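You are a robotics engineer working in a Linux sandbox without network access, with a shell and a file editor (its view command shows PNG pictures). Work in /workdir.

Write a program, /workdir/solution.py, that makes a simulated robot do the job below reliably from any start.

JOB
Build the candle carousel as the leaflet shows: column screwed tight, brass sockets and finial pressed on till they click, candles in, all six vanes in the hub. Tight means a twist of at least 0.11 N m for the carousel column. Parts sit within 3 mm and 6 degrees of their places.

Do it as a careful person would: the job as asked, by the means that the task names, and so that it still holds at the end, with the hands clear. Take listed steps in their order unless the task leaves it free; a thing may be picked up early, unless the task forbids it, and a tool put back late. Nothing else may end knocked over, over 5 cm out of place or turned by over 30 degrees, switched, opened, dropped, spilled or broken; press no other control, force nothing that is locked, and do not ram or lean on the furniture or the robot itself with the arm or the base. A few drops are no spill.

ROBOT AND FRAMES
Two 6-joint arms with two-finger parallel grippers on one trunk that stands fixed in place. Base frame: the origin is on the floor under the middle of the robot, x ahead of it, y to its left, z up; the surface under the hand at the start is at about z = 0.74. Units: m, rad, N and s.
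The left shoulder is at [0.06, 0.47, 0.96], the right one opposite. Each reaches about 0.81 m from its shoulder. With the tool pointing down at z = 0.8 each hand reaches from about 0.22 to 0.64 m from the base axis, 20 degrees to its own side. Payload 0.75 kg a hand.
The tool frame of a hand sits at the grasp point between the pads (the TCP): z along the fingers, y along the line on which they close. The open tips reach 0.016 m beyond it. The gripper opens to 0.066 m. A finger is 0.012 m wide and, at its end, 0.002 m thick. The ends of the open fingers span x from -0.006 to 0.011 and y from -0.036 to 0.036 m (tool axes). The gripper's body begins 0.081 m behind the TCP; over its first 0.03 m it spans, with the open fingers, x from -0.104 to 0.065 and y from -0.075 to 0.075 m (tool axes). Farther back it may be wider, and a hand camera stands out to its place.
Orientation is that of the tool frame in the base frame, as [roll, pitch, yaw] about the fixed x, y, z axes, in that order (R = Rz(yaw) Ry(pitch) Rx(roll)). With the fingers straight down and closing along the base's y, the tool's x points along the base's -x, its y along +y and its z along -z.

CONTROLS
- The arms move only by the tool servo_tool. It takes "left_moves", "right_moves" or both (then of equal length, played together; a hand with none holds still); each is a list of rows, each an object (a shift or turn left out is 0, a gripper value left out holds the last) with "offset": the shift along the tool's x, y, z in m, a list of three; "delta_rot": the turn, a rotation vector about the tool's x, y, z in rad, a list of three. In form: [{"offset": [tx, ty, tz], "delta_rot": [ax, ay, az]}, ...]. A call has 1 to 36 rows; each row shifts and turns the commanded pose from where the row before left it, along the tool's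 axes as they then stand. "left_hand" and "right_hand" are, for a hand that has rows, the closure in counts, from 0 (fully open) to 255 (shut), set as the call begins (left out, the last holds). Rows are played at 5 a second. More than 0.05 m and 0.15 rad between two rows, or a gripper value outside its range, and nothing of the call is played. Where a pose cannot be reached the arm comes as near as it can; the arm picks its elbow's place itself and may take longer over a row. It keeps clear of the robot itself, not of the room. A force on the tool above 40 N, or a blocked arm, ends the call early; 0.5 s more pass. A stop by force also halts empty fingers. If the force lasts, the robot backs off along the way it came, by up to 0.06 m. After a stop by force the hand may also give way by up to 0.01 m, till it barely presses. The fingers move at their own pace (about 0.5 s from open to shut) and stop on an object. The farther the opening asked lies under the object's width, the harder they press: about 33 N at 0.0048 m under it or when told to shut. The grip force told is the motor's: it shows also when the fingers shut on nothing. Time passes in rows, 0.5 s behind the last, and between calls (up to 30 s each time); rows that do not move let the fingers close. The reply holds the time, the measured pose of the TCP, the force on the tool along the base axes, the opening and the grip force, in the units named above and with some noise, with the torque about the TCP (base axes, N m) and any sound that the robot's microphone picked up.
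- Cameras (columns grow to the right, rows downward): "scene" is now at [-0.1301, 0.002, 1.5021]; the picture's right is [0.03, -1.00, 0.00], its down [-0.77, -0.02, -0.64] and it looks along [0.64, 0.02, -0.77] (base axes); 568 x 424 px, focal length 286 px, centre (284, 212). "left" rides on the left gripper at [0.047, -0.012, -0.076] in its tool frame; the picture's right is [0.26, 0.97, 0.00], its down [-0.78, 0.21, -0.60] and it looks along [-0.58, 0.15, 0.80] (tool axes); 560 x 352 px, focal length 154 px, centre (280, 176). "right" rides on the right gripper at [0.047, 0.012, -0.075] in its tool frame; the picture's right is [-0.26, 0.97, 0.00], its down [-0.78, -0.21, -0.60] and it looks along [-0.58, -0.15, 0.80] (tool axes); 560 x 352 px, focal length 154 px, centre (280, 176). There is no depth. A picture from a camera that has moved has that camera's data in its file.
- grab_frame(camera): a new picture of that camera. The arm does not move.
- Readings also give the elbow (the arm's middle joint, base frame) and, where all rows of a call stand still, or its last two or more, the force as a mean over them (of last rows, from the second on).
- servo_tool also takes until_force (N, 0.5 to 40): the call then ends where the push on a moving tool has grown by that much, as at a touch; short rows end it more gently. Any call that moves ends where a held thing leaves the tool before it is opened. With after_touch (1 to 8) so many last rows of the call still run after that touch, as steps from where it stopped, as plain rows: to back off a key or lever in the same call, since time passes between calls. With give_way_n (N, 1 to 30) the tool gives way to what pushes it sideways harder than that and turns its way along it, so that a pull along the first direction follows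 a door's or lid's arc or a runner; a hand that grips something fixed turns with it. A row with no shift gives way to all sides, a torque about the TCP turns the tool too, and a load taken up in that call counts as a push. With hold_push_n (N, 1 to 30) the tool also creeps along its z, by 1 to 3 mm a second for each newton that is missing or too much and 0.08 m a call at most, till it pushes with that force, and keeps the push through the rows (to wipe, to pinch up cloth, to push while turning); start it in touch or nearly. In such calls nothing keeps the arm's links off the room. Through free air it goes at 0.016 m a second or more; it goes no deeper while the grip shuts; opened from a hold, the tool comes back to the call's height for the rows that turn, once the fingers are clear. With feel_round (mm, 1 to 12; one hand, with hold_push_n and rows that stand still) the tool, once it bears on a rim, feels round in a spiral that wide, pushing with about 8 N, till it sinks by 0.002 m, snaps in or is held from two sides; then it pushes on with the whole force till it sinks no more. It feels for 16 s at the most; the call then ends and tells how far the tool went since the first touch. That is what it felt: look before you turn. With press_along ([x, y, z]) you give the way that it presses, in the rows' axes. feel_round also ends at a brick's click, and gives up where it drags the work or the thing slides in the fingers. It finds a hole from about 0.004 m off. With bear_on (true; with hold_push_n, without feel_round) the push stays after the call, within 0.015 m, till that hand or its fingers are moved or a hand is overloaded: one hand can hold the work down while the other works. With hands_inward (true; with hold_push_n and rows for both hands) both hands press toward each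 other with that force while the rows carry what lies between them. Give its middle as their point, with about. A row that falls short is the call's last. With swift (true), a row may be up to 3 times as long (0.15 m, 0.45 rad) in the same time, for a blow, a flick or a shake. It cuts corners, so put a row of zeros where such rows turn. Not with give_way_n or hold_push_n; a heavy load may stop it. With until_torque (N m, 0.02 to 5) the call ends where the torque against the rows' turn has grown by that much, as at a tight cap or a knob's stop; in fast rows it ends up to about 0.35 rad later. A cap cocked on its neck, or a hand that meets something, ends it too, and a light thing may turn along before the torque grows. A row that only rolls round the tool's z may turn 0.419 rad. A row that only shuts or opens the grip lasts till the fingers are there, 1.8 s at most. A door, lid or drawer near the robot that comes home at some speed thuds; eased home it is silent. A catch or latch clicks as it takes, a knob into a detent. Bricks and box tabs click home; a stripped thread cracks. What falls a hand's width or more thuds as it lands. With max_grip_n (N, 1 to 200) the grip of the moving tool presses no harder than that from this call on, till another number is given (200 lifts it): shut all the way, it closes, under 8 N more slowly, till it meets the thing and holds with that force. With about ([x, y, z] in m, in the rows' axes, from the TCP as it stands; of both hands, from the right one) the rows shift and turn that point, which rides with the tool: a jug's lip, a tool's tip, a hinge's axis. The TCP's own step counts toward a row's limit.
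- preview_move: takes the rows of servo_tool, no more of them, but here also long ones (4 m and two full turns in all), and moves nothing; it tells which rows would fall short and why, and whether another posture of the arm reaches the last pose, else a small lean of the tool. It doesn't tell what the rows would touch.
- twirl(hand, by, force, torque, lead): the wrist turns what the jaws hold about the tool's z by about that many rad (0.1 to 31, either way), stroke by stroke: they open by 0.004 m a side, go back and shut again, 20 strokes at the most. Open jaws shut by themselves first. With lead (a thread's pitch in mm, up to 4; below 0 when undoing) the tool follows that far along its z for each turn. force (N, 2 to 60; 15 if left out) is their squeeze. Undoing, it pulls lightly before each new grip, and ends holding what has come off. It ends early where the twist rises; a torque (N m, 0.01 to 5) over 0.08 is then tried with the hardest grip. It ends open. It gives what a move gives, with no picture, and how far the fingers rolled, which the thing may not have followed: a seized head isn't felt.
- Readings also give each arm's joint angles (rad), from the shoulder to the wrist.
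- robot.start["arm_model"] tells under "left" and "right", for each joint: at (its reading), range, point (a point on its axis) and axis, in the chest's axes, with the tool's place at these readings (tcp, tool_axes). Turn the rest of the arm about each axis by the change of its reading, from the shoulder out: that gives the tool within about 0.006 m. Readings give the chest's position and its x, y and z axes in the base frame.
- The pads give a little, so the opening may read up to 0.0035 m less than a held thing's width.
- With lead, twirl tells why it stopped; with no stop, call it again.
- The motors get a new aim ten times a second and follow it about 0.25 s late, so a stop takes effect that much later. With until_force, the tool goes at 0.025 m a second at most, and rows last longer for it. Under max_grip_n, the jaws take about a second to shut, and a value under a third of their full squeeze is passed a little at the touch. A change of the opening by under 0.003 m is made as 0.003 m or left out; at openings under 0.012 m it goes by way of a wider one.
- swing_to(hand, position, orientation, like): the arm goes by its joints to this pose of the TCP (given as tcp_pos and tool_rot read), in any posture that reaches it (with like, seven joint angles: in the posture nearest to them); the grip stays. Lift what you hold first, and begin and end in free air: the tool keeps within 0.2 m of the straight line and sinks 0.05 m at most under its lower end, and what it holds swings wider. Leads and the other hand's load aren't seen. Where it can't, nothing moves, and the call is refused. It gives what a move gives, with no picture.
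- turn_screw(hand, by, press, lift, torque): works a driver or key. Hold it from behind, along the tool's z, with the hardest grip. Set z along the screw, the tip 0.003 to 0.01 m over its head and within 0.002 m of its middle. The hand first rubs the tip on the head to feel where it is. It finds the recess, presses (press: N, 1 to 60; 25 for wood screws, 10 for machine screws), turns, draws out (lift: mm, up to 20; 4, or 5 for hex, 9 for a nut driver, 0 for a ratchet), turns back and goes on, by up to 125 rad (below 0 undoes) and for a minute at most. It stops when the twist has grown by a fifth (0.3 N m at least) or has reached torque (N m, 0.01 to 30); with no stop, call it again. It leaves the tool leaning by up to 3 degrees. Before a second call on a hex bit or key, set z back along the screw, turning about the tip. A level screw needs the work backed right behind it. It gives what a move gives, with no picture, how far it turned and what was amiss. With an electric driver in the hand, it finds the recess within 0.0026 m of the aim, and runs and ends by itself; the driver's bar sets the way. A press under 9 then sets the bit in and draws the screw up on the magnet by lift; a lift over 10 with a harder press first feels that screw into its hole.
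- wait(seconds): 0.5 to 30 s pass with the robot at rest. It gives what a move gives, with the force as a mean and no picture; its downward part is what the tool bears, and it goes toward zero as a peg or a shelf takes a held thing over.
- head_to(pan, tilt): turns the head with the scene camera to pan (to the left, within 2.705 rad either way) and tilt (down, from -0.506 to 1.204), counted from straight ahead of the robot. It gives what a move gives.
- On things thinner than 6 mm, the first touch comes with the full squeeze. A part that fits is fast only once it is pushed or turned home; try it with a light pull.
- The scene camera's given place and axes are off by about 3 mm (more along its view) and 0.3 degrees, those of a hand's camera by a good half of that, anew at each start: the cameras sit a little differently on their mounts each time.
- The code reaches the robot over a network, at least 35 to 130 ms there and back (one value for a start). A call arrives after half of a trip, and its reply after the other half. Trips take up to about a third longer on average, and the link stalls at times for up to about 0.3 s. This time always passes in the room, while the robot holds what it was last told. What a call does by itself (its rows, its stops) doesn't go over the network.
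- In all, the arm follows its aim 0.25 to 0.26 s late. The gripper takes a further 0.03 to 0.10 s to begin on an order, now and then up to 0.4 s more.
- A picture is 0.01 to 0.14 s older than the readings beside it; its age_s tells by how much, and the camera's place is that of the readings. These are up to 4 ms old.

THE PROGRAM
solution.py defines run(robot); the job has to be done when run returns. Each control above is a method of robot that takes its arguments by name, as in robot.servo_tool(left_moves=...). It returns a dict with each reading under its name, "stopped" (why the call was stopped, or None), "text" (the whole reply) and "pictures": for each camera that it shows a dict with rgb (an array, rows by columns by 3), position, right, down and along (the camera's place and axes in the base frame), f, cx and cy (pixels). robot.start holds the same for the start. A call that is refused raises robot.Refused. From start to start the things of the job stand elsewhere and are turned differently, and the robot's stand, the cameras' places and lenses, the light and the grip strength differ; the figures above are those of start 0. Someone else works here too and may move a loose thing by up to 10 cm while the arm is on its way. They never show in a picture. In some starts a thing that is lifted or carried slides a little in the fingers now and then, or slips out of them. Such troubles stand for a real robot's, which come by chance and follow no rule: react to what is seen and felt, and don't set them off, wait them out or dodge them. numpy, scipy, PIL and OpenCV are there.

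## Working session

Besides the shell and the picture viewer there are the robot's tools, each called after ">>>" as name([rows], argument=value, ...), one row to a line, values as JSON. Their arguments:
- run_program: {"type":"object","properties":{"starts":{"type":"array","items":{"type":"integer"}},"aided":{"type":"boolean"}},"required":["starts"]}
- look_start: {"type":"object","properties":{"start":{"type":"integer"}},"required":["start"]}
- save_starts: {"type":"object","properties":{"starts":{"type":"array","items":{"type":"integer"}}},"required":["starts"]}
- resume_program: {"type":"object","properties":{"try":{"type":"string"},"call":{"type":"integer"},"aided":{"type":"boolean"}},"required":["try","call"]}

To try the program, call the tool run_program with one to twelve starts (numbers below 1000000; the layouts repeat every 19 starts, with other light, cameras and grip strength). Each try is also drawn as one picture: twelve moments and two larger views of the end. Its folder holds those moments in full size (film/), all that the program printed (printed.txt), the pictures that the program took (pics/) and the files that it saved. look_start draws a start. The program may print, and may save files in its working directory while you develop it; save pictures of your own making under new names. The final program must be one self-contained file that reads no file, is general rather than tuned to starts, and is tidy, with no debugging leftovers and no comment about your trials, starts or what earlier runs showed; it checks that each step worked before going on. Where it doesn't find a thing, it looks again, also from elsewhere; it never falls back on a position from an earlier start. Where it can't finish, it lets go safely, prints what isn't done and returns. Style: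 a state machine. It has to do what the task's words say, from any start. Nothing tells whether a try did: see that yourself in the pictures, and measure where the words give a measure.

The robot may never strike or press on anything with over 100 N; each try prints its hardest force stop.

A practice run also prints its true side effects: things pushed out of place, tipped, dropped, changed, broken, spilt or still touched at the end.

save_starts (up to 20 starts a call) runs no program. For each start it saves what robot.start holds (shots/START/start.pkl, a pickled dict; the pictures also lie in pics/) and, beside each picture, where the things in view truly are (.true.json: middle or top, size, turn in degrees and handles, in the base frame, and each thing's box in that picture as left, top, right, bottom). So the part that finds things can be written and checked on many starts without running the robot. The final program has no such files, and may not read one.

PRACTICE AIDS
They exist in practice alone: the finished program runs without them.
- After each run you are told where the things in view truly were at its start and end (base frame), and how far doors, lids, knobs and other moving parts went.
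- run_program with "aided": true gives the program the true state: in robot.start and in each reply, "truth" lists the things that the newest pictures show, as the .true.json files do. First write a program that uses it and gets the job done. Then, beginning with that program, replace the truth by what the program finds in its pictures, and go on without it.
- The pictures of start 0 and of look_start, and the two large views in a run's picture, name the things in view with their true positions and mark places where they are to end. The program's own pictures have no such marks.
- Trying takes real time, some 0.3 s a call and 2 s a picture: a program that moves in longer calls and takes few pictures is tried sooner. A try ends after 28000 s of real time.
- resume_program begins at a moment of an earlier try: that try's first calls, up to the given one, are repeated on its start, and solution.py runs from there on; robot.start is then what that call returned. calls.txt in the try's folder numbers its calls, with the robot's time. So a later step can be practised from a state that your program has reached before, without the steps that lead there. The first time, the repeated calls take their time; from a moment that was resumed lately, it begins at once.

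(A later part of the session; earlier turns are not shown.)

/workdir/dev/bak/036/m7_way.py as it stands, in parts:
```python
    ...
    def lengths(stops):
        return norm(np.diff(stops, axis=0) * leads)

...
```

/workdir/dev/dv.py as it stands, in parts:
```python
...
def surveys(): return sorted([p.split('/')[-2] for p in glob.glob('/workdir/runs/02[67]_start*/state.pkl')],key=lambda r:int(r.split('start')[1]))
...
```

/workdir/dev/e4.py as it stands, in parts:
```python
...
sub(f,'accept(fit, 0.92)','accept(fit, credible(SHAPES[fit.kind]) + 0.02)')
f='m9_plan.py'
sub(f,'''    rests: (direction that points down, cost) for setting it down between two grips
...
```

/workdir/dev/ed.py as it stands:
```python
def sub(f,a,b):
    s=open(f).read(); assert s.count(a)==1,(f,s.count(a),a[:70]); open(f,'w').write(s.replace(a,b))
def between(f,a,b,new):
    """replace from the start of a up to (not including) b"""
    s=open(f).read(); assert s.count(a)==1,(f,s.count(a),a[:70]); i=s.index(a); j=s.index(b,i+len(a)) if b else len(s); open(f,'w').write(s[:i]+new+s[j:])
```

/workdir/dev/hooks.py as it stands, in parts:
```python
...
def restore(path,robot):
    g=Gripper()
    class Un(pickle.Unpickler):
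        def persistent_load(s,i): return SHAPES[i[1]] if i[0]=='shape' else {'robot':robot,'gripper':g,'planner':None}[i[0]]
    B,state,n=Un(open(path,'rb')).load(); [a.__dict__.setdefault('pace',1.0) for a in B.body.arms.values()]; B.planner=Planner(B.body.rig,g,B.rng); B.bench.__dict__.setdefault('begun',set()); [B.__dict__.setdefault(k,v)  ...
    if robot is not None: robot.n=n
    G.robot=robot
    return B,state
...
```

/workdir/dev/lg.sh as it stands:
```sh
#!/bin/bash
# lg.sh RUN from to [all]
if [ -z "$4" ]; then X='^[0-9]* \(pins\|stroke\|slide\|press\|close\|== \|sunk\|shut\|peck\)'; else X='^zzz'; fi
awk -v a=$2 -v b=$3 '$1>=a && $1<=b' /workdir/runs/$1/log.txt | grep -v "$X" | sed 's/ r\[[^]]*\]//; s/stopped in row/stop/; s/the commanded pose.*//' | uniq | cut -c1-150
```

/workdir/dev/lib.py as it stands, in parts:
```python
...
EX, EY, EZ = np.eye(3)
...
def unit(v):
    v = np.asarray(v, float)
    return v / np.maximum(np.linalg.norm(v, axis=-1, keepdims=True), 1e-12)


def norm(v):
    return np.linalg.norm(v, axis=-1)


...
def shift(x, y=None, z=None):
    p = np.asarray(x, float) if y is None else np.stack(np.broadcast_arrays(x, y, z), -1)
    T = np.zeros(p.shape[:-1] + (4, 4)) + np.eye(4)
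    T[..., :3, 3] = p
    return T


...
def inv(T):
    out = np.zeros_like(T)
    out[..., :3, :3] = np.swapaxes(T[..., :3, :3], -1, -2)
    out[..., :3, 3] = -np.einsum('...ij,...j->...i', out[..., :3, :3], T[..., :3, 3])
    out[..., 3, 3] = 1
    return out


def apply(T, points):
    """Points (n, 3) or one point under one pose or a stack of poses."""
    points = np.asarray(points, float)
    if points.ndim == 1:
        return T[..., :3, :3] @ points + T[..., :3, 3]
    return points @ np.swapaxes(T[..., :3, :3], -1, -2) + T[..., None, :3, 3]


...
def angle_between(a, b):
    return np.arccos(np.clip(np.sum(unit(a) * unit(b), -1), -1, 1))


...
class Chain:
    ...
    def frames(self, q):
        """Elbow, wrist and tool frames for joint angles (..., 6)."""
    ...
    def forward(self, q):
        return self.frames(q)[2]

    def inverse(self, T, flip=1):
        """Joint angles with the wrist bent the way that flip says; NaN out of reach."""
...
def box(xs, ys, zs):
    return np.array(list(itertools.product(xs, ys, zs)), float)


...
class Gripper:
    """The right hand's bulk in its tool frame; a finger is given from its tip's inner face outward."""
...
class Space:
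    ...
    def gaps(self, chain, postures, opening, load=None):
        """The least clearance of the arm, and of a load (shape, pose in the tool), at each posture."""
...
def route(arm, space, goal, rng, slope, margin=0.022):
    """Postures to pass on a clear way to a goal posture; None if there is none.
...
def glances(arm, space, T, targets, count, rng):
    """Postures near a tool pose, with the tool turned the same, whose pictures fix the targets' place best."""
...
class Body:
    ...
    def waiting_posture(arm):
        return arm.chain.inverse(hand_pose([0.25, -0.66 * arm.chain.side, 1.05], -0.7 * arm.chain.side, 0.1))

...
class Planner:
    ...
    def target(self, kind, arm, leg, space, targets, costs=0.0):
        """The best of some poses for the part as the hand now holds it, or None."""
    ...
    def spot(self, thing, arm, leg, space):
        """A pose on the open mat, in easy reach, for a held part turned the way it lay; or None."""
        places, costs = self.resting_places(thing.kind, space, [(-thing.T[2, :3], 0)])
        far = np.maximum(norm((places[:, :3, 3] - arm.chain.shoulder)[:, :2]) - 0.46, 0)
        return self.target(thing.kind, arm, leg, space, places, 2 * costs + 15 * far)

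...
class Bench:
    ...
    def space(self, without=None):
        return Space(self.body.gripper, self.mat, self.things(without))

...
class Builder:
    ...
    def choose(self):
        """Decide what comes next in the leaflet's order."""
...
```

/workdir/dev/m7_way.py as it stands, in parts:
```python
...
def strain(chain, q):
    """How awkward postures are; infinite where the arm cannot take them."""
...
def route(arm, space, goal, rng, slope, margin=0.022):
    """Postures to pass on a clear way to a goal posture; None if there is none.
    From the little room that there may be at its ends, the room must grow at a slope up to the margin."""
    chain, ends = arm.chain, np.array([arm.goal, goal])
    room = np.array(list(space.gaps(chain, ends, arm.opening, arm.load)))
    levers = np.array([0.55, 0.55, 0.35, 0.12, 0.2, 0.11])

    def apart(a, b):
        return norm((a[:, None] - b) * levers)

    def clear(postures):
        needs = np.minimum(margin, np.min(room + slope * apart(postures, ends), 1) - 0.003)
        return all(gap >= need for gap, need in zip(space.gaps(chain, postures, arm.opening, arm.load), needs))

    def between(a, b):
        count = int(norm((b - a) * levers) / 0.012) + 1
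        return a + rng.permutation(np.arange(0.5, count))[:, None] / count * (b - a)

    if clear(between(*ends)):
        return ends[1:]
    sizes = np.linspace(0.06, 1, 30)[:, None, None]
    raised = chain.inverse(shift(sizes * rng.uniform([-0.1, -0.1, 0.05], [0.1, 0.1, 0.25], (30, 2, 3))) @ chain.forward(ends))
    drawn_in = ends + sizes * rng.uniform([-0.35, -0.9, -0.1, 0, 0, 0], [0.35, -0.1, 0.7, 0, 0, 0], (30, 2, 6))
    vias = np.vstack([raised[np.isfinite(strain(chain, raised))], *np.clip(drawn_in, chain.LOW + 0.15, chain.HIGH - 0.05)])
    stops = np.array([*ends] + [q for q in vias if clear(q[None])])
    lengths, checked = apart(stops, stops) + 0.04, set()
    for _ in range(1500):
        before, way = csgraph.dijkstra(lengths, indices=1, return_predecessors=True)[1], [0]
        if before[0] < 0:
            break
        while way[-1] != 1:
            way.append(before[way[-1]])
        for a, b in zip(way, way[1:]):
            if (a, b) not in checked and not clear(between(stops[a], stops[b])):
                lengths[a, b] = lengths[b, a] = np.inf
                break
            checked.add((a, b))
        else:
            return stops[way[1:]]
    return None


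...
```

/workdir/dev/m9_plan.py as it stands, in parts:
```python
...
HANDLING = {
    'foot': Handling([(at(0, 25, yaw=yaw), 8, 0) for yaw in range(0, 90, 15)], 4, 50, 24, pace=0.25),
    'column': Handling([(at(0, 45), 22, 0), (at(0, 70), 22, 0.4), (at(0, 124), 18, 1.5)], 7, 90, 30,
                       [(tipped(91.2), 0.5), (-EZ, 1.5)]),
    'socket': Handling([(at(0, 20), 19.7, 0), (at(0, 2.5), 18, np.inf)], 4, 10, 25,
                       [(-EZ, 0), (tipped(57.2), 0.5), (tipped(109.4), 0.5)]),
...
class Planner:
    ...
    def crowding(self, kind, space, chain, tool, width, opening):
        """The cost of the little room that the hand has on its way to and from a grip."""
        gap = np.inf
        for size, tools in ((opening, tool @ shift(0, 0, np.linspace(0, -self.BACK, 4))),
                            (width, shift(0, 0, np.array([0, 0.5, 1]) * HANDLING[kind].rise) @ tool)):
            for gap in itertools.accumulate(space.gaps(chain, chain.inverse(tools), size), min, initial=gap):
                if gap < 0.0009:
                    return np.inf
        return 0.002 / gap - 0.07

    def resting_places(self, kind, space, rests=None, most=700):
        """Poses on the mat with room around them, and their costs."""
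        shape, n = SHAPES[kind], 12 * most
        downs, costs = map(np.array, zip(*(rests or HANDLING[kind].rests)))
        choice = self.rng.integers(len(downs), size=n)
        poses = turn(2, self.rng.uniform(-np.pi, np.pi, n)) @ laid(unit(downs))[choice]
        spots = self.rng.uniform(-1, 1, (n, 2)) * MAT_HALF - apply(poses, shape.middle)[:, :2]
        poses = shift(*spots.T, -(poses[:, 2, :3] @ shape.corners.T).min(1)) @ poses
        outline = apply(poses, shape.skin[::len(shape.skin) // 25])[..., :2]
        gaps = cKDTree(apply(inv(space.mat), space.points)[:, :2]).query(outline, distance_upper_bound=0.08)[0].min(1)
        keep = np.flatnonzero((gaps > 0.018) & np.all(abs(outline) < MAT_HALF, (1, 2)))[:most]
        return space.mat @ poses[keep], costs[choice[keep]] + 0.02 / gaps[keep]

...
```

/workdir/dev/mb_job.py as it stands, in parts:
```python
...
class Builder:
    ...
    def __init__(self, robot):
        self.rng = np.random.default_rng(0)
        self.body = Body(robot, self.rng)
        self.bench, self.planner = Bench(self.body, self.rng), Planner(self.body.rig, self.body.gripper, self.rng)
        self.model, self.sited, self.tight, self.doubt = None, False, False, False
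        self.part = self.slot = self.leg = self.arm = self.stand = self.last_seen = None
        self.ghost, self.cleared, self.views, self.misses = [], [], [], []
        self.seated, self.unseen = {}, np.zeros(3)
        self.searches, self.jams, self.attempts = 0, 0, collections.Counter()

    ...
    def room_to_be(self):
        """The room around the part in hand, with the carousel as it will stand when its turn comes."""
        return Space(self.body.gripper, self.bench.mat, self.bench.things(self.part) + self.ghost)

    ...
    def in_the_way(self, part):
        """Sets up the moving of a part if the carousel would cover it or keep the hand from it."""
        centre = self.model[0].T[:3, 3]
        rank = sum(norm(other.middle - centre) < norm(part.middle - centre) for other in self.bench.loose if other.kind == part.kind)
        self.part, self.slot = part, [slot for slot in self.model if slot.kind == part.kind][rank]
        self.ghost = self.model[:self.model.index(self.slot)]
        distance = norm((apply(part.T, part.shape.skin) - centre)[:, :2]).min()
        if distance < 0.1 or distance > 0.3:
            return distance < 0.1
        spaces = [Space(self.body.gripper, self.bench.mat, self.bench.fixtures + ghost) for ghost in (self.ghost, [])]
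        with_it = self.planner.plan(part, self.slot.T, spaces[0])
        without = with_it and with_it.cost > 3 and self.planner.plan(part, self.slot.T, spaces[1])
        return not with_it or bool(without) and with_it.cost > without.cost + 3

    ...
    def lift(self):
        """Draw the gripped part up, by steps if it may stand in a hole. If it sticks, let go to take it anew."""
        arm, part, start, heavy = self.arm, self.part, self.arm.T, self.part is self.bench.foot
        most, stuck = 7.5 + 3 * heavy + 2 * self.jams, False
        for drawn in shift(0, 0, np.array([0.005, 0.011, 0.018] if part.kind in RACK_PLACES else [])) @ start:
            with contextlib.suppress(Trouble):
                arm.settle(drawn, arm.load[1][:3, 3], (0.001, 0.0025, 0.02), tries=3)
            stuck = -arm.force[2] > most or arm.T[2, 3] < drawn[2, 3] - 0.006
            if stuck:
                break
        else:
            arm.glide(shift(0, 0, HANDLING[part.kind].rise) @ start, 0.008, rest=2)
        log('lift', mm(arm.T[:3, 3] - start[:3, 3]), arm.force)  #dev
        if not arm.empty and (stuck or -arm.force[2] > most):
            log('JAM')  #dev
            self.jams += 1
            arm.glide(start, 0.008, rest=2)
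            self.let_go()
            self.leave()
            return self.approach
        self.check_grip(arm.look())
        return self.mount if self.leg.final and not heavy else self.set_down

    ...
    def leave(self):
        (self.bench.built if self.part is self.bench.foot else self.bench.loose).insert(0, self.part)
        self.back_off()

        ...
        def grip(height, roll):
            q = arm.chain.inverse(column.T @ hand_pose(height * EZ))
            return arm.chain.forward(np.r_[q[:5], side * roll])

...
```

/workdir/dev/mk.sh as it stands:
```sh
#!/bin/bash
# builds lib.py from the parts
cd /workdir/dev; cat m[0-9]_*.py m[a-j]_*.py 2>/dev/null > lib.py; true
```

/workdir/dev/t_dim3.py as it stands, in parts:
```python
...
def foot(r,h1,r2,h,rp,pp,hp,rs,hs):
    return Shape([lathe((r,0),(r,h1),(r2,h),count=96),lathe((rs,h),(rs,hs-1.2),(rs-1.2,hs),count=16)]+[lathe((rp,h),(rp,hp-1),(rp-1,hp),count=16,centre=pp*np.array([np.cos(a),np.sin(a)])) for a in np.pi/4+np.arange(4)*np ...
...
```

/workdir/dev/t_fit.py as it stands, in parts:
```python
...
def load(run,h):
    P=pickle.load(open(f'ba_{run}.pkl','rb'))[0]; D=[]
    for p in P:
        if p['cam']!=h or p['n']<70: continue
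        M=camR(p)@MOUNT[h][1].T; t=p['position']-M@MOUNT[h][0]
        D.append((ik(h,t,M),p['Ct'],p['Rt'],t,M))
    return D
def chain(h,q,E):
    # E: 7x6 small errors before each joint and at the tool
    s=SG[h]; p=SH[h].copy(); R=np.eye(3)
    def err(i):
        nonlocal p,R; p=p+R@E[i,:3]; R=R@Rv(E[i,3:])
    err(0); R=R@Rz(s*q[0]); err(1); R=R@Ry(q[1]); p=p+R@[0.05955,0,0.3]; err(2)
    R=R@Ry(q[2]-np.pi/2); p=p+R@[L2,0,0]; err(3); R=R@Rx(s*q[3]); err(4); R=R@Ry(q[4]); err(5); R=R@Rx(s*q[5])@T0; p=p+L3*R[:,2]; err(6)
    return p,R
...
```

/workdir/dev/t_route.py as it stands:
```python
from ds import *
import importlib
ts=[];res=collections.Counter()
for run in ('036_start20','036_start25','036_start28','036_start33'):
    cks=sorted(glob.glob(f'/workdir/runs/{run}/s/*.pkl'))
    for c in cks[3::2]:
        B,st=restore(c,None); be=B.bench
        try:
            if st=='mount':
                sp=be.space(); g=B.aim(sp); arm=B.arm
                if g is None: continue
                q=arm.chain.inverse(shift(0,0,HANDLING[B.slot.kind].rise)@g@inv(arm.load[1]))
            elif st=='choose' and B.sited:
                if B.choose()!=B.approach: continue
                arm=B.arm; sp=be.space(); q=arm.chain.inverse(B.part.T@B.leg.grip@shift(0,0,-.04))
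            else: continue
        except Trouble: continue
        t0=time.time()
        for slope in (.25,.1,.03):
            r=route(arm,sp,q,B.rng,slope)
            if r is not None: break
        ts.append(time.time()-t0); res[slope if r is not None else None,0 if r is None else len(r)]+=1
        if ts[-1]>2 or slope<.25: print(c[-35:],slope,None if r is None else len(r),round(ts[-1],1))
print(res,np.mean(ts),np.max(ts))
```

```bash
cd /workdir/dev; ./mk.sh; cat > t_route2.py <<'EOF'
from ds import *
cases=[]
for run,n in (('044_start48',1214),('044_start48',1229),('044_start48',1341),('044_start48',1462),('044_start22',1774)):
    B,st=restore(f'/workdir/runs/{run}/s/{n:04d}_recover.pkl',None); be=B.bench; sp=be.space(); arm=B.body.busy
    rng=np.random.default_rng(1)
    if n==1214: goals=[arm.chain.inverse(B.part.T@B.leg.grip@shift(0,0,-.04))]
    elif n==1341: goals=[B.body.waiting_posture(arm)]
    elif n==1774: goals=[arm.chain.inverse(shift(0,0,.04)@B.planner.target('finial',arm,B.leg,sp,B.leg.target[None])@inv(arm.load[1]))]
    else:
        before=B.part.T@B.leg.grip; marks=apply(before,Gripper.TIP+box(*[(-0.012,0.012)]*2,(-0.005,)))
        goals=glances(arm,sp,before@shift(0,0,-.03),marks,3,rng)
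    for q in goals:
        room=mm(np.array(list(sp.gaps(arm.chain,np.array([arm.goal,q]),arm.opening,arm.load))))
        res=[];t0=time.time()
        for k in range(4):
            for slope in (.25,.1,.03):
                r=route(arm,sp,q,rng,slope)
                if r is not None: break
            res.append(slope if r is not None else None)
        T=arm.chain.forward(np.array([arm.goal,q]))
        print(n,arm.hand,'room',room,res,f'{(time.time()-t0)/4:.1f}s',mm(T[:,:3,3]-be.foot.T[:3,3]).round(),deg(angle_between(T[:,:3,2],-EZ)).round(),(q-arm.goal).round(1)if norm(q-arm.goal)>1 else '')
EOF
python3 t_route2.py | tr '\n' ' ' | sed 's/ 1[0-9][0-9][0-9] /\n&/g'
```

```text
1214 right room [19.9 17.5] [None, None, None, None] 3.5s [[-111.  226.   91.]  [ -54.  176.   57.]] [30. 32.] [-0.1 -0.3  0.7 -0.1 -0.6  0.1]
 1229 right room [30.  18.6] [None, None, None, None] 4.4s [[ 30. -51. 238.]  [-46. 180.  55.]] [ 5. 32.] [ 0.5  0.5 -0.2 -0.6 -0.6  2.4]
 1229 right room [30.  29.1] [0.25, 0.25, 0.25, 0.25] 0.7s [[ 30. -51. 238.]  [-45. 216.  65.]] [ 5. 32.] [ 0.5  0.7 -0.5 -0.5 -0.4  2.3]
 1229 right room [30. 30.] [0.25, 0.25, 0.25, 0.25] 0.4s [[ 30. -51. 238.]  [-31. 229.  84.]] [ 5. 32.] [ 0.5  0.7 -0.6 -0.5 -0.3  2.3]
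 1341 right room [19.8 30. ] [0.03, None, 0.03, None] 1.5s [[ -42.  179.   58.]  [-116. -555.  300.]] [48.  6.] [-2.2 -1.4  1.1  0.9  0.2  2.7]
 1462 right room [30.  20.5] [0.03, 0.03, 0.1, 0.03] 5.8s [[-116. -555.  301.]  [  -2.  207.   55.]] [ 6. 48.] [ 2.1  1.3 -0.9 -1.  -0.6 -0.8]
 1462 right room [30.  26.4] [0.25, 0.25, 0.25, 0.25] 1.4s [[-116. -555.  301.]  [  15.  227.   78.]] [ 6. 48.] [ 2.   1.4 -1.1 -0.9 -0.6 -1. ]
 1462 right room [30.  25.7] [0.25, 0.25, 0.25, 0.25] 0.4s [[-116. -555.  301.]  [ -27.  242.  119.]] [ 6. 48.] [ 2.1  1.4 -1.2 -0.9 -0.4 -1. ]
 1774 right room [30. 30.] [None, 0.1, None, None] 15.4s [[ -99. -216.   54.]  [ -62.  165.   61.]] [45. 46.] [ 1.3  0.6 -1.4 -2.8  0.4  1.4] 
```

```bash
cd /workdir/dev; cat > /tmp/t.py <<'EOF'
import sys; sys.path.insert(0,'/workdir/dev')
from ds import *
B,st=restore('/workdir/runs/044_start48/s/1214_recover.pkl',None); be=B.bench; sp=be.space(); arm=B.body.busy
T=B.part.T@B.leg.grip@shift(0,0,-.04); print(T[:3,:3].round(2), arm.chain.inverse(T).round(2), mm(be.foot.T[:3,3]))
for name,d in dict(back=-T[:3,2],up=EZ,x=EX,mx=-EX,y=EY,my=-EY,upy=unit([0,1,1])).items():
    print(name,mm(np.array(list(sp.gaps(arm.chain,arm.chain.inverse(shift(np.outer(np.arange(0,.1,.01),d))@T),arm.opening)))).round())
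print(mm(np.array(list(sp.gaps(arm.chain,np.linspace(arm.goal,arm.chain.inverse(T),12),arm.opening)))).round())
for q in (arm.goal,arm.chain.inverse(T)): print([mm(f[0,:3,3]-be.foot.T[:3,3]).round() for f in arm.chain.frames(q[None])])
EOF
python3 /tmp/t.py
```

```text
[[ 0.42 -0.77  0.48]
 [-0.91 -0.36  0.22]
 [ 0.   -0.53 -0.85]] [ 1.27  0.81  1.26 -0.6   0.77 -0.37] [ 367.1 -104.7  751. ]
back [18. 10.  2. -0. -3.  0.  2.  2.  6. 13.]
up [18.  8. -1. -3. -6. -3. -6. -4.  0.  5.]
x [ 18.  14.   8.   4.  -2.  -8. -12. -18. -20. -23.]
mx [ 18.  10.   3.  -3.  -9.  -9.  -6.  -9. -14. -15.]
y [18. 18. 20. 18. 20. 18. 20. 18. 18. 30.]
my [ 18.  13.   6.  -1.  -6. -13. -17. -20. -21. -24.]
upy [18. 12. 11. 14. 18. 24. 30. 30. 30. 30.]
[20. 23. 22. 15. 10. 11. 11. 12. 16. 18. 16. 18.]
[array([-259.,  -74.,  288.]), array([-211.,  221.,  264.]), array([-111.,  226.,   91.])]
[array([-229., -118.,  372.]), array([-150.,  132.,  227.]), array([-54., 176.,  57.])]
```

```bash
cd /workdir/dev; python3 - <<'EOF'
from ed import *
f='m7_way.py'
sub(f,'''    room = np.array(list(space.gaps(chain, ends, arm.opening, arm.load)))
''','''    room = np.minimum(list(space.gaps(chain, ends, arm.opening, arm.load)), 0.01 + 0.06 * slope)
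''')
between(f,"    sizes = np.linspace(0.06, 1, 30)","    stops = np.array(",'''    sizes = np.linspace(0.06, 1, 30)[:, None, None]
    steps = sizes * rng.uniform([-0.1, -0.1, 0.05], [0.1, 0.1, 0.3], (30, 2, 3))
    shifted = chain.inverse(shift(np.vstack([steps, steps * [1.6, 1.6, 0.15]])) @ chain.forward(ends))
    drawn_in = np.linspace(*ends, 3) + sizes * rng.uniform([-0.35, -0.9, -0.1, 0, 0, 0], [0.35, -0.1, 0.7, 0, 0, 0], (30, 3, 6))
    vias = np.vstack([shifted[np.isfinite(strain(chain, shifted))], *np.clip(drawn_in, chain.LOW + 0.15, chain.HIGH - 0.05)])
''')
EOF
./mk.sh; python3 t_route2.py | tr '\n' ' ' | sed 's/ 1[0-9][0-9][0-9] /\n&/g' | cut -c1-70; python3 t_route.py; cat t_plan.py
```

```text
1214 right room [19.9 17.5] [0.03, 0.03, 0.03, 0.03] 3.9s [[-111.  226
 1229 right room [30.  18.6] [0.03, 0.1, 0.1, 0.1] 6.1s [[ 30. -51. 23
 1229 right room [30.  29.1] [0.25, 0.25, 0.25, 0.25] 1.0s [[ 30. -51.
 1229 right room [30. 30.] [0.25, 0.25, 0.25, 0.25] 0.8s [[ 30. -51. 2
 1341 right room [19.8 30. ] [0.1, 0.03, 0.1, 0.1] 3.0s [[ -42.  179. 
 1462 right room [30.  20.5] [0.1, 0.25, 0.1, 0.25] 7.4s [[-116. -555.
 1462 right room [30.  26.4] [0.25, 0.25, 0.25, 0.25] 3.6s [[-116. -55
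 1462 right room [30.  25.7] [0.25, 0.25, 0.25, 0.25] 1.5s [[-116. -55
 1774 right room [30. 30.] [None, None, None, None] 17.6s [[ -99. -216
r/runs/036_start20/s/0555_mount.pkl 0.25 3 7.3
r/runs/036_start20/s/0685_mount.pkl 0.25 3 5.3
r/runs/036_start20/s/0728_mount.pkl 0.25 3 4.5
/runs/036_start20/s/1014_choose.pkl 0.25 3 3.2
r/runs/036_start20/s/1112_mount.pkl 0.25 2 2.3
/runs/036_start20/s/1250_choose.pkl 0.25 2 3.3
r/runs/036_start20/s/1349_mount.pkl 0.25 3 2.2
/runs/036_start20/s/1410_choose.pkl 0.25 3 2.8
/runs/036_start25/s/0899_choose.pkl 0.1 2 3.5
/runs/036_start25/s/1298_choose.pkl 0.1 2 1.0
r/runs/036_start28/s/0476_mount.pkl 0.25 3 2.2
/runs/036_start28/s/0529_choose.pkl 0.25 2 2.7
/runs/036_start28/s/0866_choose.pkl 0.25 2 3.2
r/runs/036_start28/s/1025_mount.pkl 0.25 4 3.0
/runs/036_start33/s/0390_choose.pkl 0.25 2 2.2
/runs/036_start33/s/0530_choose.pkl 0.03 None 8.2
Counter({(0.25, 2): 36, (0.25, 3): 20, (0.25, 1): 14, (0.25, 4): 3, (0.1, 2): 2, (None, 0): 1}) 1.1728695944735879 8.221850156784058
from dv import load,surveys
from hooks import *
class R: n=0; Refused=KeyError
G.robot=R; G.pics=False; G.f=open('/dev/null','w')
for run in (surveys()[int(sys.argv[1])::int(sys.argv[2])] if len(sys.argv[1])<3 else sys.argv[1:]):
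    _,S=load(None,f'/workdir/dev/data/S_{run}.pkl'); B=Builder.__new__(Builder); B.rng=np.random.default_rng(0); B.body=Body.__new__(Body); b=B.body; b.arms=S.arms; b.rig=S.rig; b.gripper=Gripper(); b.busy=None
    B.bench=be=Bench(b,B.rng); B.planner=Planner(b.rig,b.gripper,B.rng); B.model=None; B.sited=False; B.tight=True; B.part=B.slot=B.leg=None; B.ghost=[]; B.cleared=[]; B.searches=9; B.attempts=collections.Counter()
    be.mat=mat=Thing('mat',S.mat); be.foot.place=S.foot; be.fixtures=[Thing('racks',np.eye(4),mat),Thing('other kit',np.eye(4),mat),Thing('trunk',np.eye(4)),Thing('leaflet',pickle.load(open(f'data/L_{run}.pkl','rb')))]
    be.loose=[Thing(k,T) for k,T,s in pickle.load(open(f'data/D_{run}.pkl','rb'))]
    for a in b.arms.values(): a.load=None
    st=B.choose; o=[]; t0=time.time(); G.echo=len(sys.argv[1])>2
    try:
      for n in range(150):
        if st==B.screw: B.tight=True; st=B.choose
        elif st==B.approach and B.leg.rough:
            p=B.part; o.append(f"{p.kind[:2]}~{B.leg.hand[0].upper()}{B.leg.cost:.1f}"); p.place=B.planner.spot(p,B.arm,B.leg,B.room_to_be()); st=B.choose
        elif st==B.approach:
            leg,p=B.leg,B.part; c=B.planner.steps[2]; stp=B.planner.steps[0]; hard=max(c[s] for s in stp[:2])
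            o.append(f"{p.kind[:2]}{'^' if B.ghost else '' if leg.final else '>'}{leg.hand[0].upper()}"+(f'{hard:.1f}' if hard>1.5 else ''))
            if leg.final and p is not be.foot: be.loose.remove(p); be.built.append(B.slot)
            else: p.place=leg.target; B.sited|=p is be.foot
            st=B.choose
        elif st==B.inspect: break
        else: st=st()
    except Trouble as e: o.append(f'TROUBLE {e}')
    T=B.model[0].T; print(run[4:],f'{time.time()-t0:.0f}s',mm(apply(inv(mat.T),T[:3,3])[:2]),round(min(norm((T[:3,3]-a.chain.shoulder)[:2]) for a in b.arms.values()),2),len(o),*o,flush=True)
if len(sys.argv[1])>2:
    P=B.planner; p=B.part; T=p.T@turn(2,np.arctan2(p.T[2,1],p.T[2,0])) if not p.shape.order else p.T; c=P.reach_costs(p.kind,np.array([T,B.slot.T]),mat.T); g=P.grips[p.kind]; sp=be.space(p)
    print(p.kind,mm(apply(inv(mat.T),p.middle)),'finite',np.isfinite(c).sum((2,3)).tolist())
    for i,X in enumerate((T,B.slot.T)):
        for k in (0,1):
            o=[]
            for cl in range(len(g.poses)):
                best=min([c[i,k,cl,s]+P.crowding(p.kind,sp,P.chains[k],X@g.poses[cl,s],g.widths[cl],g.openings[cl]) for s in np.flatnonzero(np.isfinite(c[i,k,cl]))],default=np.nan)
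                if best==best: o.append(f'{cl}:{best:.1f}')
            print(i,k,*o)
```

```bash
cd /workdir/dev; cat > /tmp/t.py <<'EOF'
import sys; sys.path.insert(0,'/workdir/dev')
from ds import *
B,st=restore('/workdir/runs/044_start22/s/1774_recover.pkl',None); be=B.bench; sp=be.space(); arm=B.body.busy
q=arm.chain.inverse(shift(0,0,.04)@B.planner.target('finial',arm,B.leg,sp,B.leg.target[None])@inv(arm.load[1]))
def show(q,arm,sp):
  print(arm.goal.round(2),q.round(2))
  for T in arm.chain.forward(np.array([arm.goal,q])):
    for name,d in dict(back=-T[:3,2],up=EZ).items():
        qq=arm.chain.inverse(shift(np.outer(np.arange(0,.31,.03),d))@T)
        print(name,mm(np.array(list(sp.gaps(arm.chain,qq,arm.opening,arm.load)))).round(),np.isfinite(strain(arm.chain,qq))*1)
  for lift in (0,.3,.6,.9):
    print(lift,mm(np.array(list(sp.gaps(arm.chain,np.linspace(arm.goal,q,16)-[0,lift,0,0,0,0],arm.opening,arm.load)))).round())
show(q,arm,sp)
import lib
n=[0]; d=csgraph.dijkstra
def dj(*a,**k): n[0]+=1; n.append(len(a[0])); return d(*a,**k)
lib.csgraph.dijkstra=dj
print(route(arm,sp,q,B.rng,.25),n[:2])
B,st=restore('/workdir/runs/036_start33/s/0530_choose.pkl',None); B.choose(); arm=B.arm; sp=B.bench.space(); q=arm.chain.inverse(B.part.T@B.leg.grip@shift(0,0,-.04)); show(q,arm,sp)
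n[:]=[0]; print(route(arm,sp,q,B.rng,.25),n[:2])
EOF
python3 /tmp/t.py
```

```text
[-0.1   0.26  2.62  1.84  0.68  0.38] [ 1.2   0.89  1.21 -0.93  1.05  1.83]
back [30. 30. 30. 30. 30. 30. 30. 30. 30. 30. 30.] [1 1 1 1 1 1 1 1 1 1 1]
up [30. 30. 30. 30. 30. 30. 30. 30. 30. 30. 30.] [1 1 1 1 1 1 1 1 1 1 1]
back [30. 30. 30. 30. 30. 30. 30. 30. 30. 30. 30.] [1 1 1 1 1 1 1 1 1 1 1]
up [30. 19. 19. 28. 30. 30. 30. 30. 30. 30. 30.] [1 1 1 1 1 1 1 1 1 1 0]
0 [ 30.  27.  27.  26.  21.  14.  -6. -37. -44. -44. -35. -46. -39. -14. -14.  30.]
0.3 [ 30.  30.  27.  10.  -8. -14. -16. -16. -16. -14. -14. -15. -15. -10.  13.  30.]
0.6 [30. 30. 30. 30. 30. 30. 30. 30. 30. 30. 30. 30. 30. 30. 30. 30.]
0.9 [30. 30. 30. 30. 30. 30. 30. 30. 30. 30. 30. 30. 30. 30. 30. 30.]
None [1500, 139]
[ 0.97  0.84  1.03 -0.    1.31 -0.81] [ 0.23  0.76  1.24 -0.    1.14 -0.03]
back [25. 30. 30. 30. 30. 30. 30. 30. 30. 30. 30.] [1 1 1 1 1 1 0 0 0 0 0]
up [25. 30. 30. 30. 30. 30. 30. 30. 30. 30. 30.] [1 1 1 1 1 1 0 0 0 0 0]
back [30. 30. 30. 30. 30. 30. 30. 30. 30. 30. 30.] [1 1 1 1 1 1 1 1 1 0 0]
up [30. 30. 30. 30. 30. 30. 30. 30. 30. 30. 30.] [1 1 1 1 1 1 1 1 1 0 0]
0 [ 25.   4. -12. -15. -13. -16. -15.   3.  27.  23.   1.   0.   1.   6.  28.  30.]
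0.3 [30. 30. 30. 30. 30. 30. 30. 30. 30. 30. 30. 30. 30. 30. 30. 30.]
0.6 [30. 30. 30. 30. 30. 30. 30. 30. 30. 30. 30. 30. 30. 30. 30. 30.]
0.9 [30. 30. 30. 30. 30. 30. 30. 30. 30. 30. 30. 30. 30. 30. 30. 30.]
None [1500, 153]
```

```bash
cd /workdir/dev; python3 - <<'EOF'
from ed import *
f='m7_way.py'
sub(f,'''                lengths[a, b] = lengths[b, a] = np.inf
''','''                lengths[a, b] = lengths[b, a] = np.inf
                lengths[:, [a, b]] += 0.02
''')
EOF
./mk.sh; python3 t_route2.py | tr '\n' ' ' | sed 's/ 1[0-9][0-9][0-9] /\n&/g' | cut -c1-70; python3 t_route.py | tail -4
```

```text
1214 right room [19.9 17.5] [0.03, 0.03, 0.03, 0.1] 3.5s [[-111.  226.
 1229 right room [30.  18.6] [0.1, 0.03, 0.1, 0.1] 5.0s [[ 30. -51. 23
 1229 right room [30.  29.1] [0.25, 0.25, 0.25, 0.25] 0.6s [[ 30. -51.
 1229 right room [30. 30.] [0.25, 0.25, 0.25, 0.25] 0.7s [[ 30. -51. 2
 1341 right room [19.8 30. ] [0.1, 0.1, 0.1, 0.1] 2.9s [[ -42.  179.  
 1462 right room [30.  20.5] [0.1, 0.1, 0.1, 0.1] 9.1s [[-116. -555.  
 1462 right room [30.  26.4] [0.25, 0.25, 0.25, 0.25] 3.3s [[-116. -55
 1462 right room [30.  25.7] [0.25, 0.25, 0.25, 0.25] 1.6s [[-116. -55
 1774 right room [30. 30.] [0.25, 0.1, 0.1, 0.25] 7.9s [[ -99. -216.  
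/runs/036_start20/s/1410_choose.pkl 0.25 3 2.3
/runs/036_start25/s/0899_choose.pkl 0.1 2 3.6
/runs/036_start25/s/1298_choose.pkl 0.1 2 1.0
Counter({(0.25, 2): 43, (0.25, 3): 17, (0.25, 1): 14, (0.1, 2): 2}) 0.7259550502425746 3.597064971923828
```

```bash
cd /workdir/dev; python3 - <<'EOF'
from ed import *
f='m9_plan.py'
between(f,'''        """The cost of the little room that the hand has on its way to and from a grip."""''','''    def resting_places''','''        """The cost of the little room that the hand has on its way to and from a grip, and of anything that overhangs it."""
        gap, rise = np.inf, HANDLING[kind].rise
        for size, tools in ((opening, tool @ shift(0, 0, np.linspace(0, -self.BACK, 4))),
                            (width, shift(0, 0, np.linspace(0, rise, 3)) @ tool)):
            for gap in itertools.accumulate(space.gaps(chain, chain.inverse(tools), size), min, initial=gap):
                if gap < 0.0009:
                    return np.inf
        beyond = chain.inverse(np.array([tool @ shift(0, 0, -self.BACK - 0.025), shift(0, 0, rise + 0.02) @ tool]))
        return 0.002 / gap - 0.07 + (min(space.gaps(chain, beyond, opening)) < 0.003)

''')
sub('t_plan.py',"B.searches=9;","B.searches=9; B.seated={}; B.doubt=False;")
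sub('t_plan.py',"be.built.append(B.slot)","be.built.append(B.slot); B.seated[B.slot]=True")
EOF
./mk.sh; (python3 t_plan.py 0 4 > /tmp/a.txt 2>&1 & python3 t_plan.py 2 4 > /tmp/b.txt 2>&1; wait); cat /tmp/a.txt /tmp/b.txt; ./lg.sh 044_start48 400 480 all | grep -v "audit\|== \(choose\|lift\|recover\)\|align\| mat " | cut -c1-130
```

```text
Traceback (most recent call last):
  File "/workdir/dev/t_plan.py", line 24, in <module>
    else: st=st()
             ~~^^
  File "/workdir/dev/lib.py", line 2147, in clear_site
    if not self.in_the_way(part):
           ~~~~~~~~~~~~~~~^^^^^^
  File "/workdir/dev/lib.py", line 2132, in in_the_way
    rank = sum(norm(other.middle - centre) < norm(part.middle - centre) for other in self.bench.loose if other.kind == part.kind)
  File "/workdir/dev/lib.py", line 2132, in <genexpr>
    rank = sum(norm(other.middle - centre) < norm(part.middle - centre) for other in self.bench.loose if other.kind == part.kind)
                    ^^^^^^^^^^^^
  File "/workdir/dev/lib.py", line 777, in middle
    return apply(self.T, self.shape.middle)
  File "/workdir/dev/lib.py", line 75, in apply
    return T[..., :3, :3] @ points + T[..., :3, 3]
           ~^^^^^^^^^^^^^
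TypeError: 'NoneType' object is not subscriptable
start2 27s [ -35. -170.] 0.5 28 hu^R so^R foR co>R coL soR soR soR so>R soR caR caR caR caR huR va>L1.9 vaR va>L vaR va>L vaR vaL1.6 va>L vaR va>L vaR fi>R fiR1.9
start7 267s [ -85. -170.] 0.49 55 co^L so~R4.4 fi~R1.8 fi~R1.9 fi~R1.9 fi~R2.0 fi~R1.9 fi~R1.9 fi~R2.0 fi~R2.0 fi~R2.0 fi~R2.2 fi~R2.1 fi~R1.9 fi~R1.8 fi~R1.8 fi~R2.0 fi~R2.0 fi~R1.9 fi~R2.0 fi~R2.0 fi~R2.0 fi~R1.9 fi~R2.0 fi~R1.8 fi~R1.8 so^R foL coL soR so>L soR soR so>R soR caR caR caR caR huR va>L vaR va>L vaR va>L vaL va>L vaR2.0 va>L vaR va~L2.7 va>L1.6 vaR fi>R fiR
Traceback (most recent call last):
  File "/workdir/dev/t_plan.py", line 24, in <module>
    else: st=st()
             ~~^^
  File "/workdir/dev/lib.py", line 2147, in clear_site
    if not self.in_the_way(part):
           ~~~~~~~~~~~~~~~^^^^^^
  File "/workdir/dev/lib.py", line 2132, in in_the_way
    rank = sum(norm(other.middle - centre) < norm(part.middle - centre) for other in self.bench.loose if other.kind == part.kind)
  File "/workdir/dev/lib.py", line 2132, in <genexpr>
    rank = sum(norm(other.middle - centre) < norm(part.middle - centre) for other in self.bench.loose if other.kind == part.kind)
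                    ^^^^^^^^^^^^
  File "/workdir/dev/lib.py", line 777, in middle
    return apply(self.T, self.shape.middle)
  File "/workdir/dev/lib.py", line 75, in apply
    return T[..., :3, :3] @ points + T[..., :3, 3]
           ~^^^^^^^^^^^^^
TypeError: 'NoneType' object is not subscriptable
402 refit socket [(1.48), (1.48)] d[0.1 0.4 0.3]
402 plan socket -0.7 w19.7 R0@[-130 -366]t0(-0.9) R0(0.3)
402 == grasp socket 1128s
407 close 0.63 0.54 d[0.2 -0.1 0. ]
409 shut [-0.2 -0.1 -0.3] width 18.6 19.7
410   [410 servo_tool t=682.3] stop 6 (right hand): the held thing left the tool; 
410 TROUBLE stop 6 (right hand): the held thing left the tool; 
414 == inspect socket 1143s
427 built foot 0.68 1196 d[0.2 0.4 0.5] TRUE d[-2.4 -0.1 1. ] tilt 0/0 yaw 160/-20
427 == seek socket 1172s
437 found [('socket', (1.44))] of 1
437 plan socket 0.4 w19.7 R0@[-128 -365]t0(0.1) R0(0.3)
437 == approach socket 1191s
443 refit socket [(1.5), (1.49)] d[-0.1 0.  0.1]
443 plan socket -0.6 w19.7 R0@[-128 -365]t0(-0.9) R0(0.3)
443 == grasp socket 1203s
448 close 0.63 0.51 d[0.2 0. 0. ]
451 shut [-0.3 -0.3 -1.1] width 18.2 19.7
452 lift [2.1 0.4 26.4] [-0.34 -0.75 -4.21]
453 held 0.52 80 d[0.3 -0. -0.1] w 18.2 TRUE d[-2.2 1.2 0.9] tilt 0/1
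453 == mount socket 1218s
459 held 0.59 80 d[0.1 0. 0.2] w 18.2 TRUE d[-2.7 -0.3 1.6] tilt 1/0
459 built foot 0.64 276 d[0.1 -0.2 0.1] TRUE d[-2.5 0.1 0.9] tilt 0/0 yaw 160/-20
475 peck [0. 0.] [0.9 0.6 -2.2] tool [0.7 0.9 0. ]
477 press 5 [-0.  0.1 10.9] [-0.49 -0.14 7.17] 18.9 0.4 
478 press 10 [-0.1 -1.1 8.6] [1.73 1.24 7.76] 18.9 0.1 
479 press 15 [-0.2 -2.2 5.3] [2.69 0.34 11.92] 18.9 0.2 
480 press 20 [-0.5 -2.3 3.7] [0.15 -1.71 18.94] 18.9 0.2 
```

```bash
cd /workdir/dev; python3 - <<'EOF'
from ed import *
sub('t_plan.py',"p.place=B.planner.spot(p,B.arm,B.leg,B.room_to_be()); st=B.choose","sp_=B.planner.spot(p,B.arm,B.leg,B.room_to_be()); p.place=p.place if sp_ is None else sp_; o[-1]+='!'*(sp_ is None); st=B.choose\n            if sum('~' in x for x in o)>5: break")
EOF
python3 -c "
from dv import surveys; print(surveys())"; timeout 500 python3 t_plan.py $(python3 -c "
from dv import surveys; print([s for s in surveys() if s.endswith('start7')][0])") 2>&1 | cut -c1-200 | tail -22
```

```text
['027_start0', '026_start1', '027_start2', '026_start3', '026_start4', '027_start5', '026_start7', '027_start8', '026_start9', '027_start10', '027_start12', '027_start13', '026_start18']
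0 site [-85. -170.  0.] [(0.707), (0.491)]
0 plan column aside 5.8 w18.0 L1@[-96 -102]t91(0.2) L1@[-51 165]t91(0.2) L46@[-51 165]t91(0.9) L45(0.7)
0 plan socket aside ROUGH right 4.4 @[170.5 -239. ] open 39.3 lean 51.6 y [0.13 -0.95 0.29]
0 plan finial aside ROUGH right 1.8 @[-107.1 -158. ] open 32.7 lean 5.5 y [-0.88 0.47 0.01]
0 plan finial aside ROUGH right 1.9 @[80.7 -263.8] open 34.1 lean 0.7 y [-0.88 0.48 -0.04]
0 plan finial aside ROUGH right 1.9 @[84.7 -259.5] open 33.6 lean 8.1 y [-0.88 0.48 -0.03]
0 plan finial aside ROUGH right 2.0 @[98.6 -265.5] open 33.7 lean 11.5 y [0.89 -0.45 0.07]
0 plan finial aside ROUGH right 1.9 @[69. -255.2] open 31.7 lean 1.5 y [0.89 -0.46 -0.06]
start7 74s [ -85. -170.] 0.49 7 co^L so~R4.4 fi~R1.8 fi~R1.9 fi~R1.9 fi~R2.0 fi~R1.9
finial [  93.4 -260.7    7.6] finite [[0, 8], [40, 218]]
0 0
0 1 12:0.8 13:0.7 14:0.5 15:0.5 16:0.8 17:0.8 18:1.3 19:inf
1 0 6:0.7 7:0.8 8:1.1 9:1.1 10:1.7 11:1.7 12:2.5 13:2.4
1 1 0:-0.0 1:-0.0 2:0.1 3:0.1 4:0.3 5:0.3 6:0.6 7:0.6 8:1.1 9:1.1 10:1.7 11:1.6 12:2.4 13:2.3
```

```bash
cd /workdir/dev; python3 - <<'EOF'
from ed import *
f='mb_job.py'
sub(f,'''        if distance < 0.1 or distance > 0.3:
''','''        if distance < 0.1 or distance > 0.3 or part in self.moved:
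''')
sub(f,'''        self.leave()
        if part is bench.foot:''','''        self.moved.add(part)
        self.leave()
        if part is bench.foot:''')
sub(f,"self.seated, self.unseen = {}, np.zeros(3)","self.moved, self.seated, self.unseen = set(), {}, np.zeros(3)")
sub('hooks.py',"dict(doubt=False,","dict(doubt=False,moved=set(),")
sub('t_plan.py',"B.seated={};","B.seated={}; B.moved=set();")
sub('t_plan.py',"        if st==B.screw:","        if st==B.approach: B.moved.add(B.part)\n        if st==B.screw:")
EOF
./mk.sh; (python3 t_plan.py 0 2 > /tmp/a.txt 2>&1 & python3 t_plan.py 1 2 > /tmp/b.txt 2>&1; wait); cat /tmp/a.txt /tmp/b.txt
```

```text
start0 33s [-85.  20.] 0.48 31 hu^L va~L1.6! va~L1.7 fi~L2.5 foL coR so>R soL so>R soL so>R soL so>R soL ca>R caL ca>R caL ca>R caL ca>R caL huL vaL vaL1.8 vaL vaL vaL vaL fi>L1.5 fiL
start2 31s [ -35. -170.] 0.5 28 hu^R so^R foR co>R coL soR soR soR so>R soR caR caR caR caR huR va>L1.9 vaR va>L vaR va>L vaR vaL1.6 va>L vaR va>L vaR fi>R fiR1.9
start4 34s [-75.  10.] 0.5 32 so^L fi~L11.5 foL coL1.9 so>L soL so>R soL soL so>R soL ca>R caL ca>R caL ca>R caL ca>R caL hu>R huL vaL vaL vaL vaL va~L1.9 vaL va~L1.9 vaL fi>L fi>L fiL
start7 29s [ -85. -170.] 0.49 31 co^L so~R4.4 fi^R3.1 so^R foL coL so>L soR soR soR so>R soR caR caR caR caR huR va>L vaR va>L vaR va>L vaL va>L vaR va>L vaR va~L2.6 va>L2.2 vaR2.1 fiR
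start9 18s [  15. -100.] 0.5 27 foR coR soR soR so>R soR soR caR caR caR caR huR va>L vaR va>L vaR va>L vaR va>L vaR va>L vaR va>L vaR fi~R4.2 fi>R fiR
start12 50s [ -45. -190.] 0.5 36 so^R so^R fi~R1.8! fi~R1.8! fi~R1.8! fi^R foR co>R coL soR soR so>R so>L soR so>R soR caR caR caR caR huR va>L vaR va>L vaR va>L1.9 vaR2.1 va>L vaR va>L vaR va~L1.9 va>L3.0 vaR fi>L fiR1.9
start18 34s [-45.  20.] 0.5 30 va~L2.3 fi^R1.9 foL coL soL so>R soL so>R soL so>R soL ca>R caL ca>R caL ca>R caL ca>R caL huR vaL vaL vaL va>L2.2 vaL2.1 vaL va>L2.0 vaL2.5 fi>L fiL
start1 31s [ -85. -170.] 0.41 28 va~L2.5 foR co>R coR soR soR soR so>R soR caR caR caR caR huR va>L vaR va>L vaR va>L vaR va>L vaR va>L vaR va>L vaR fi>L2.4 fiR
start3 22s [ -55. -180.] 0.5 28 so^R foR coR1.7 so>R soR soR so>R soR soR caR caR caR caR huR va>L vaR va>L vaR va>L vaR va>L vaR va>L vaR va>L vaR fi>R1.8 fiR
start5 27s [ -85. -190.] 0.47 29 hu^R co^R foR coR so>R soR soR so>L soR so>R soR caR caR caR caR huR va>L vaR va>L vaR va>L vaR vaL2.5 va>L vaR va>L1.9 vaR fi>L2.0 fiR
start8 28s [-75.  10.] 0.48 28 foL coR1.5 so>L soL so>R1.7 soL so>R soL so>R soL ca>R caL ca>R caL ca>R caL ca>R caL huL vaL vaL vaL vaL vaL vaL fi>R fi>L fiL
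start10 28s [ -85. -190.] 0.47 27 so^R fi~R2.0 foL coR2.3 soR soR soR so>R soR1.5 caR caR caR caR huR va>L vaR va>L vaR1.6 vaL va>L vaR vaL va>L3.4 vaR3.6 fi>R fi>L fiR2.0
start13 42s [-85. -30.] 0.51 31 co^R so^L fi^L foL coR so>L soL soL so>R soL so>R soL ca>R caL ca>R caL ca>R caL ca>R caL hu>R huL vaL vaL vaL vaL va>L2.0 vaL2.8 va~L2.2 vaL fiL
```

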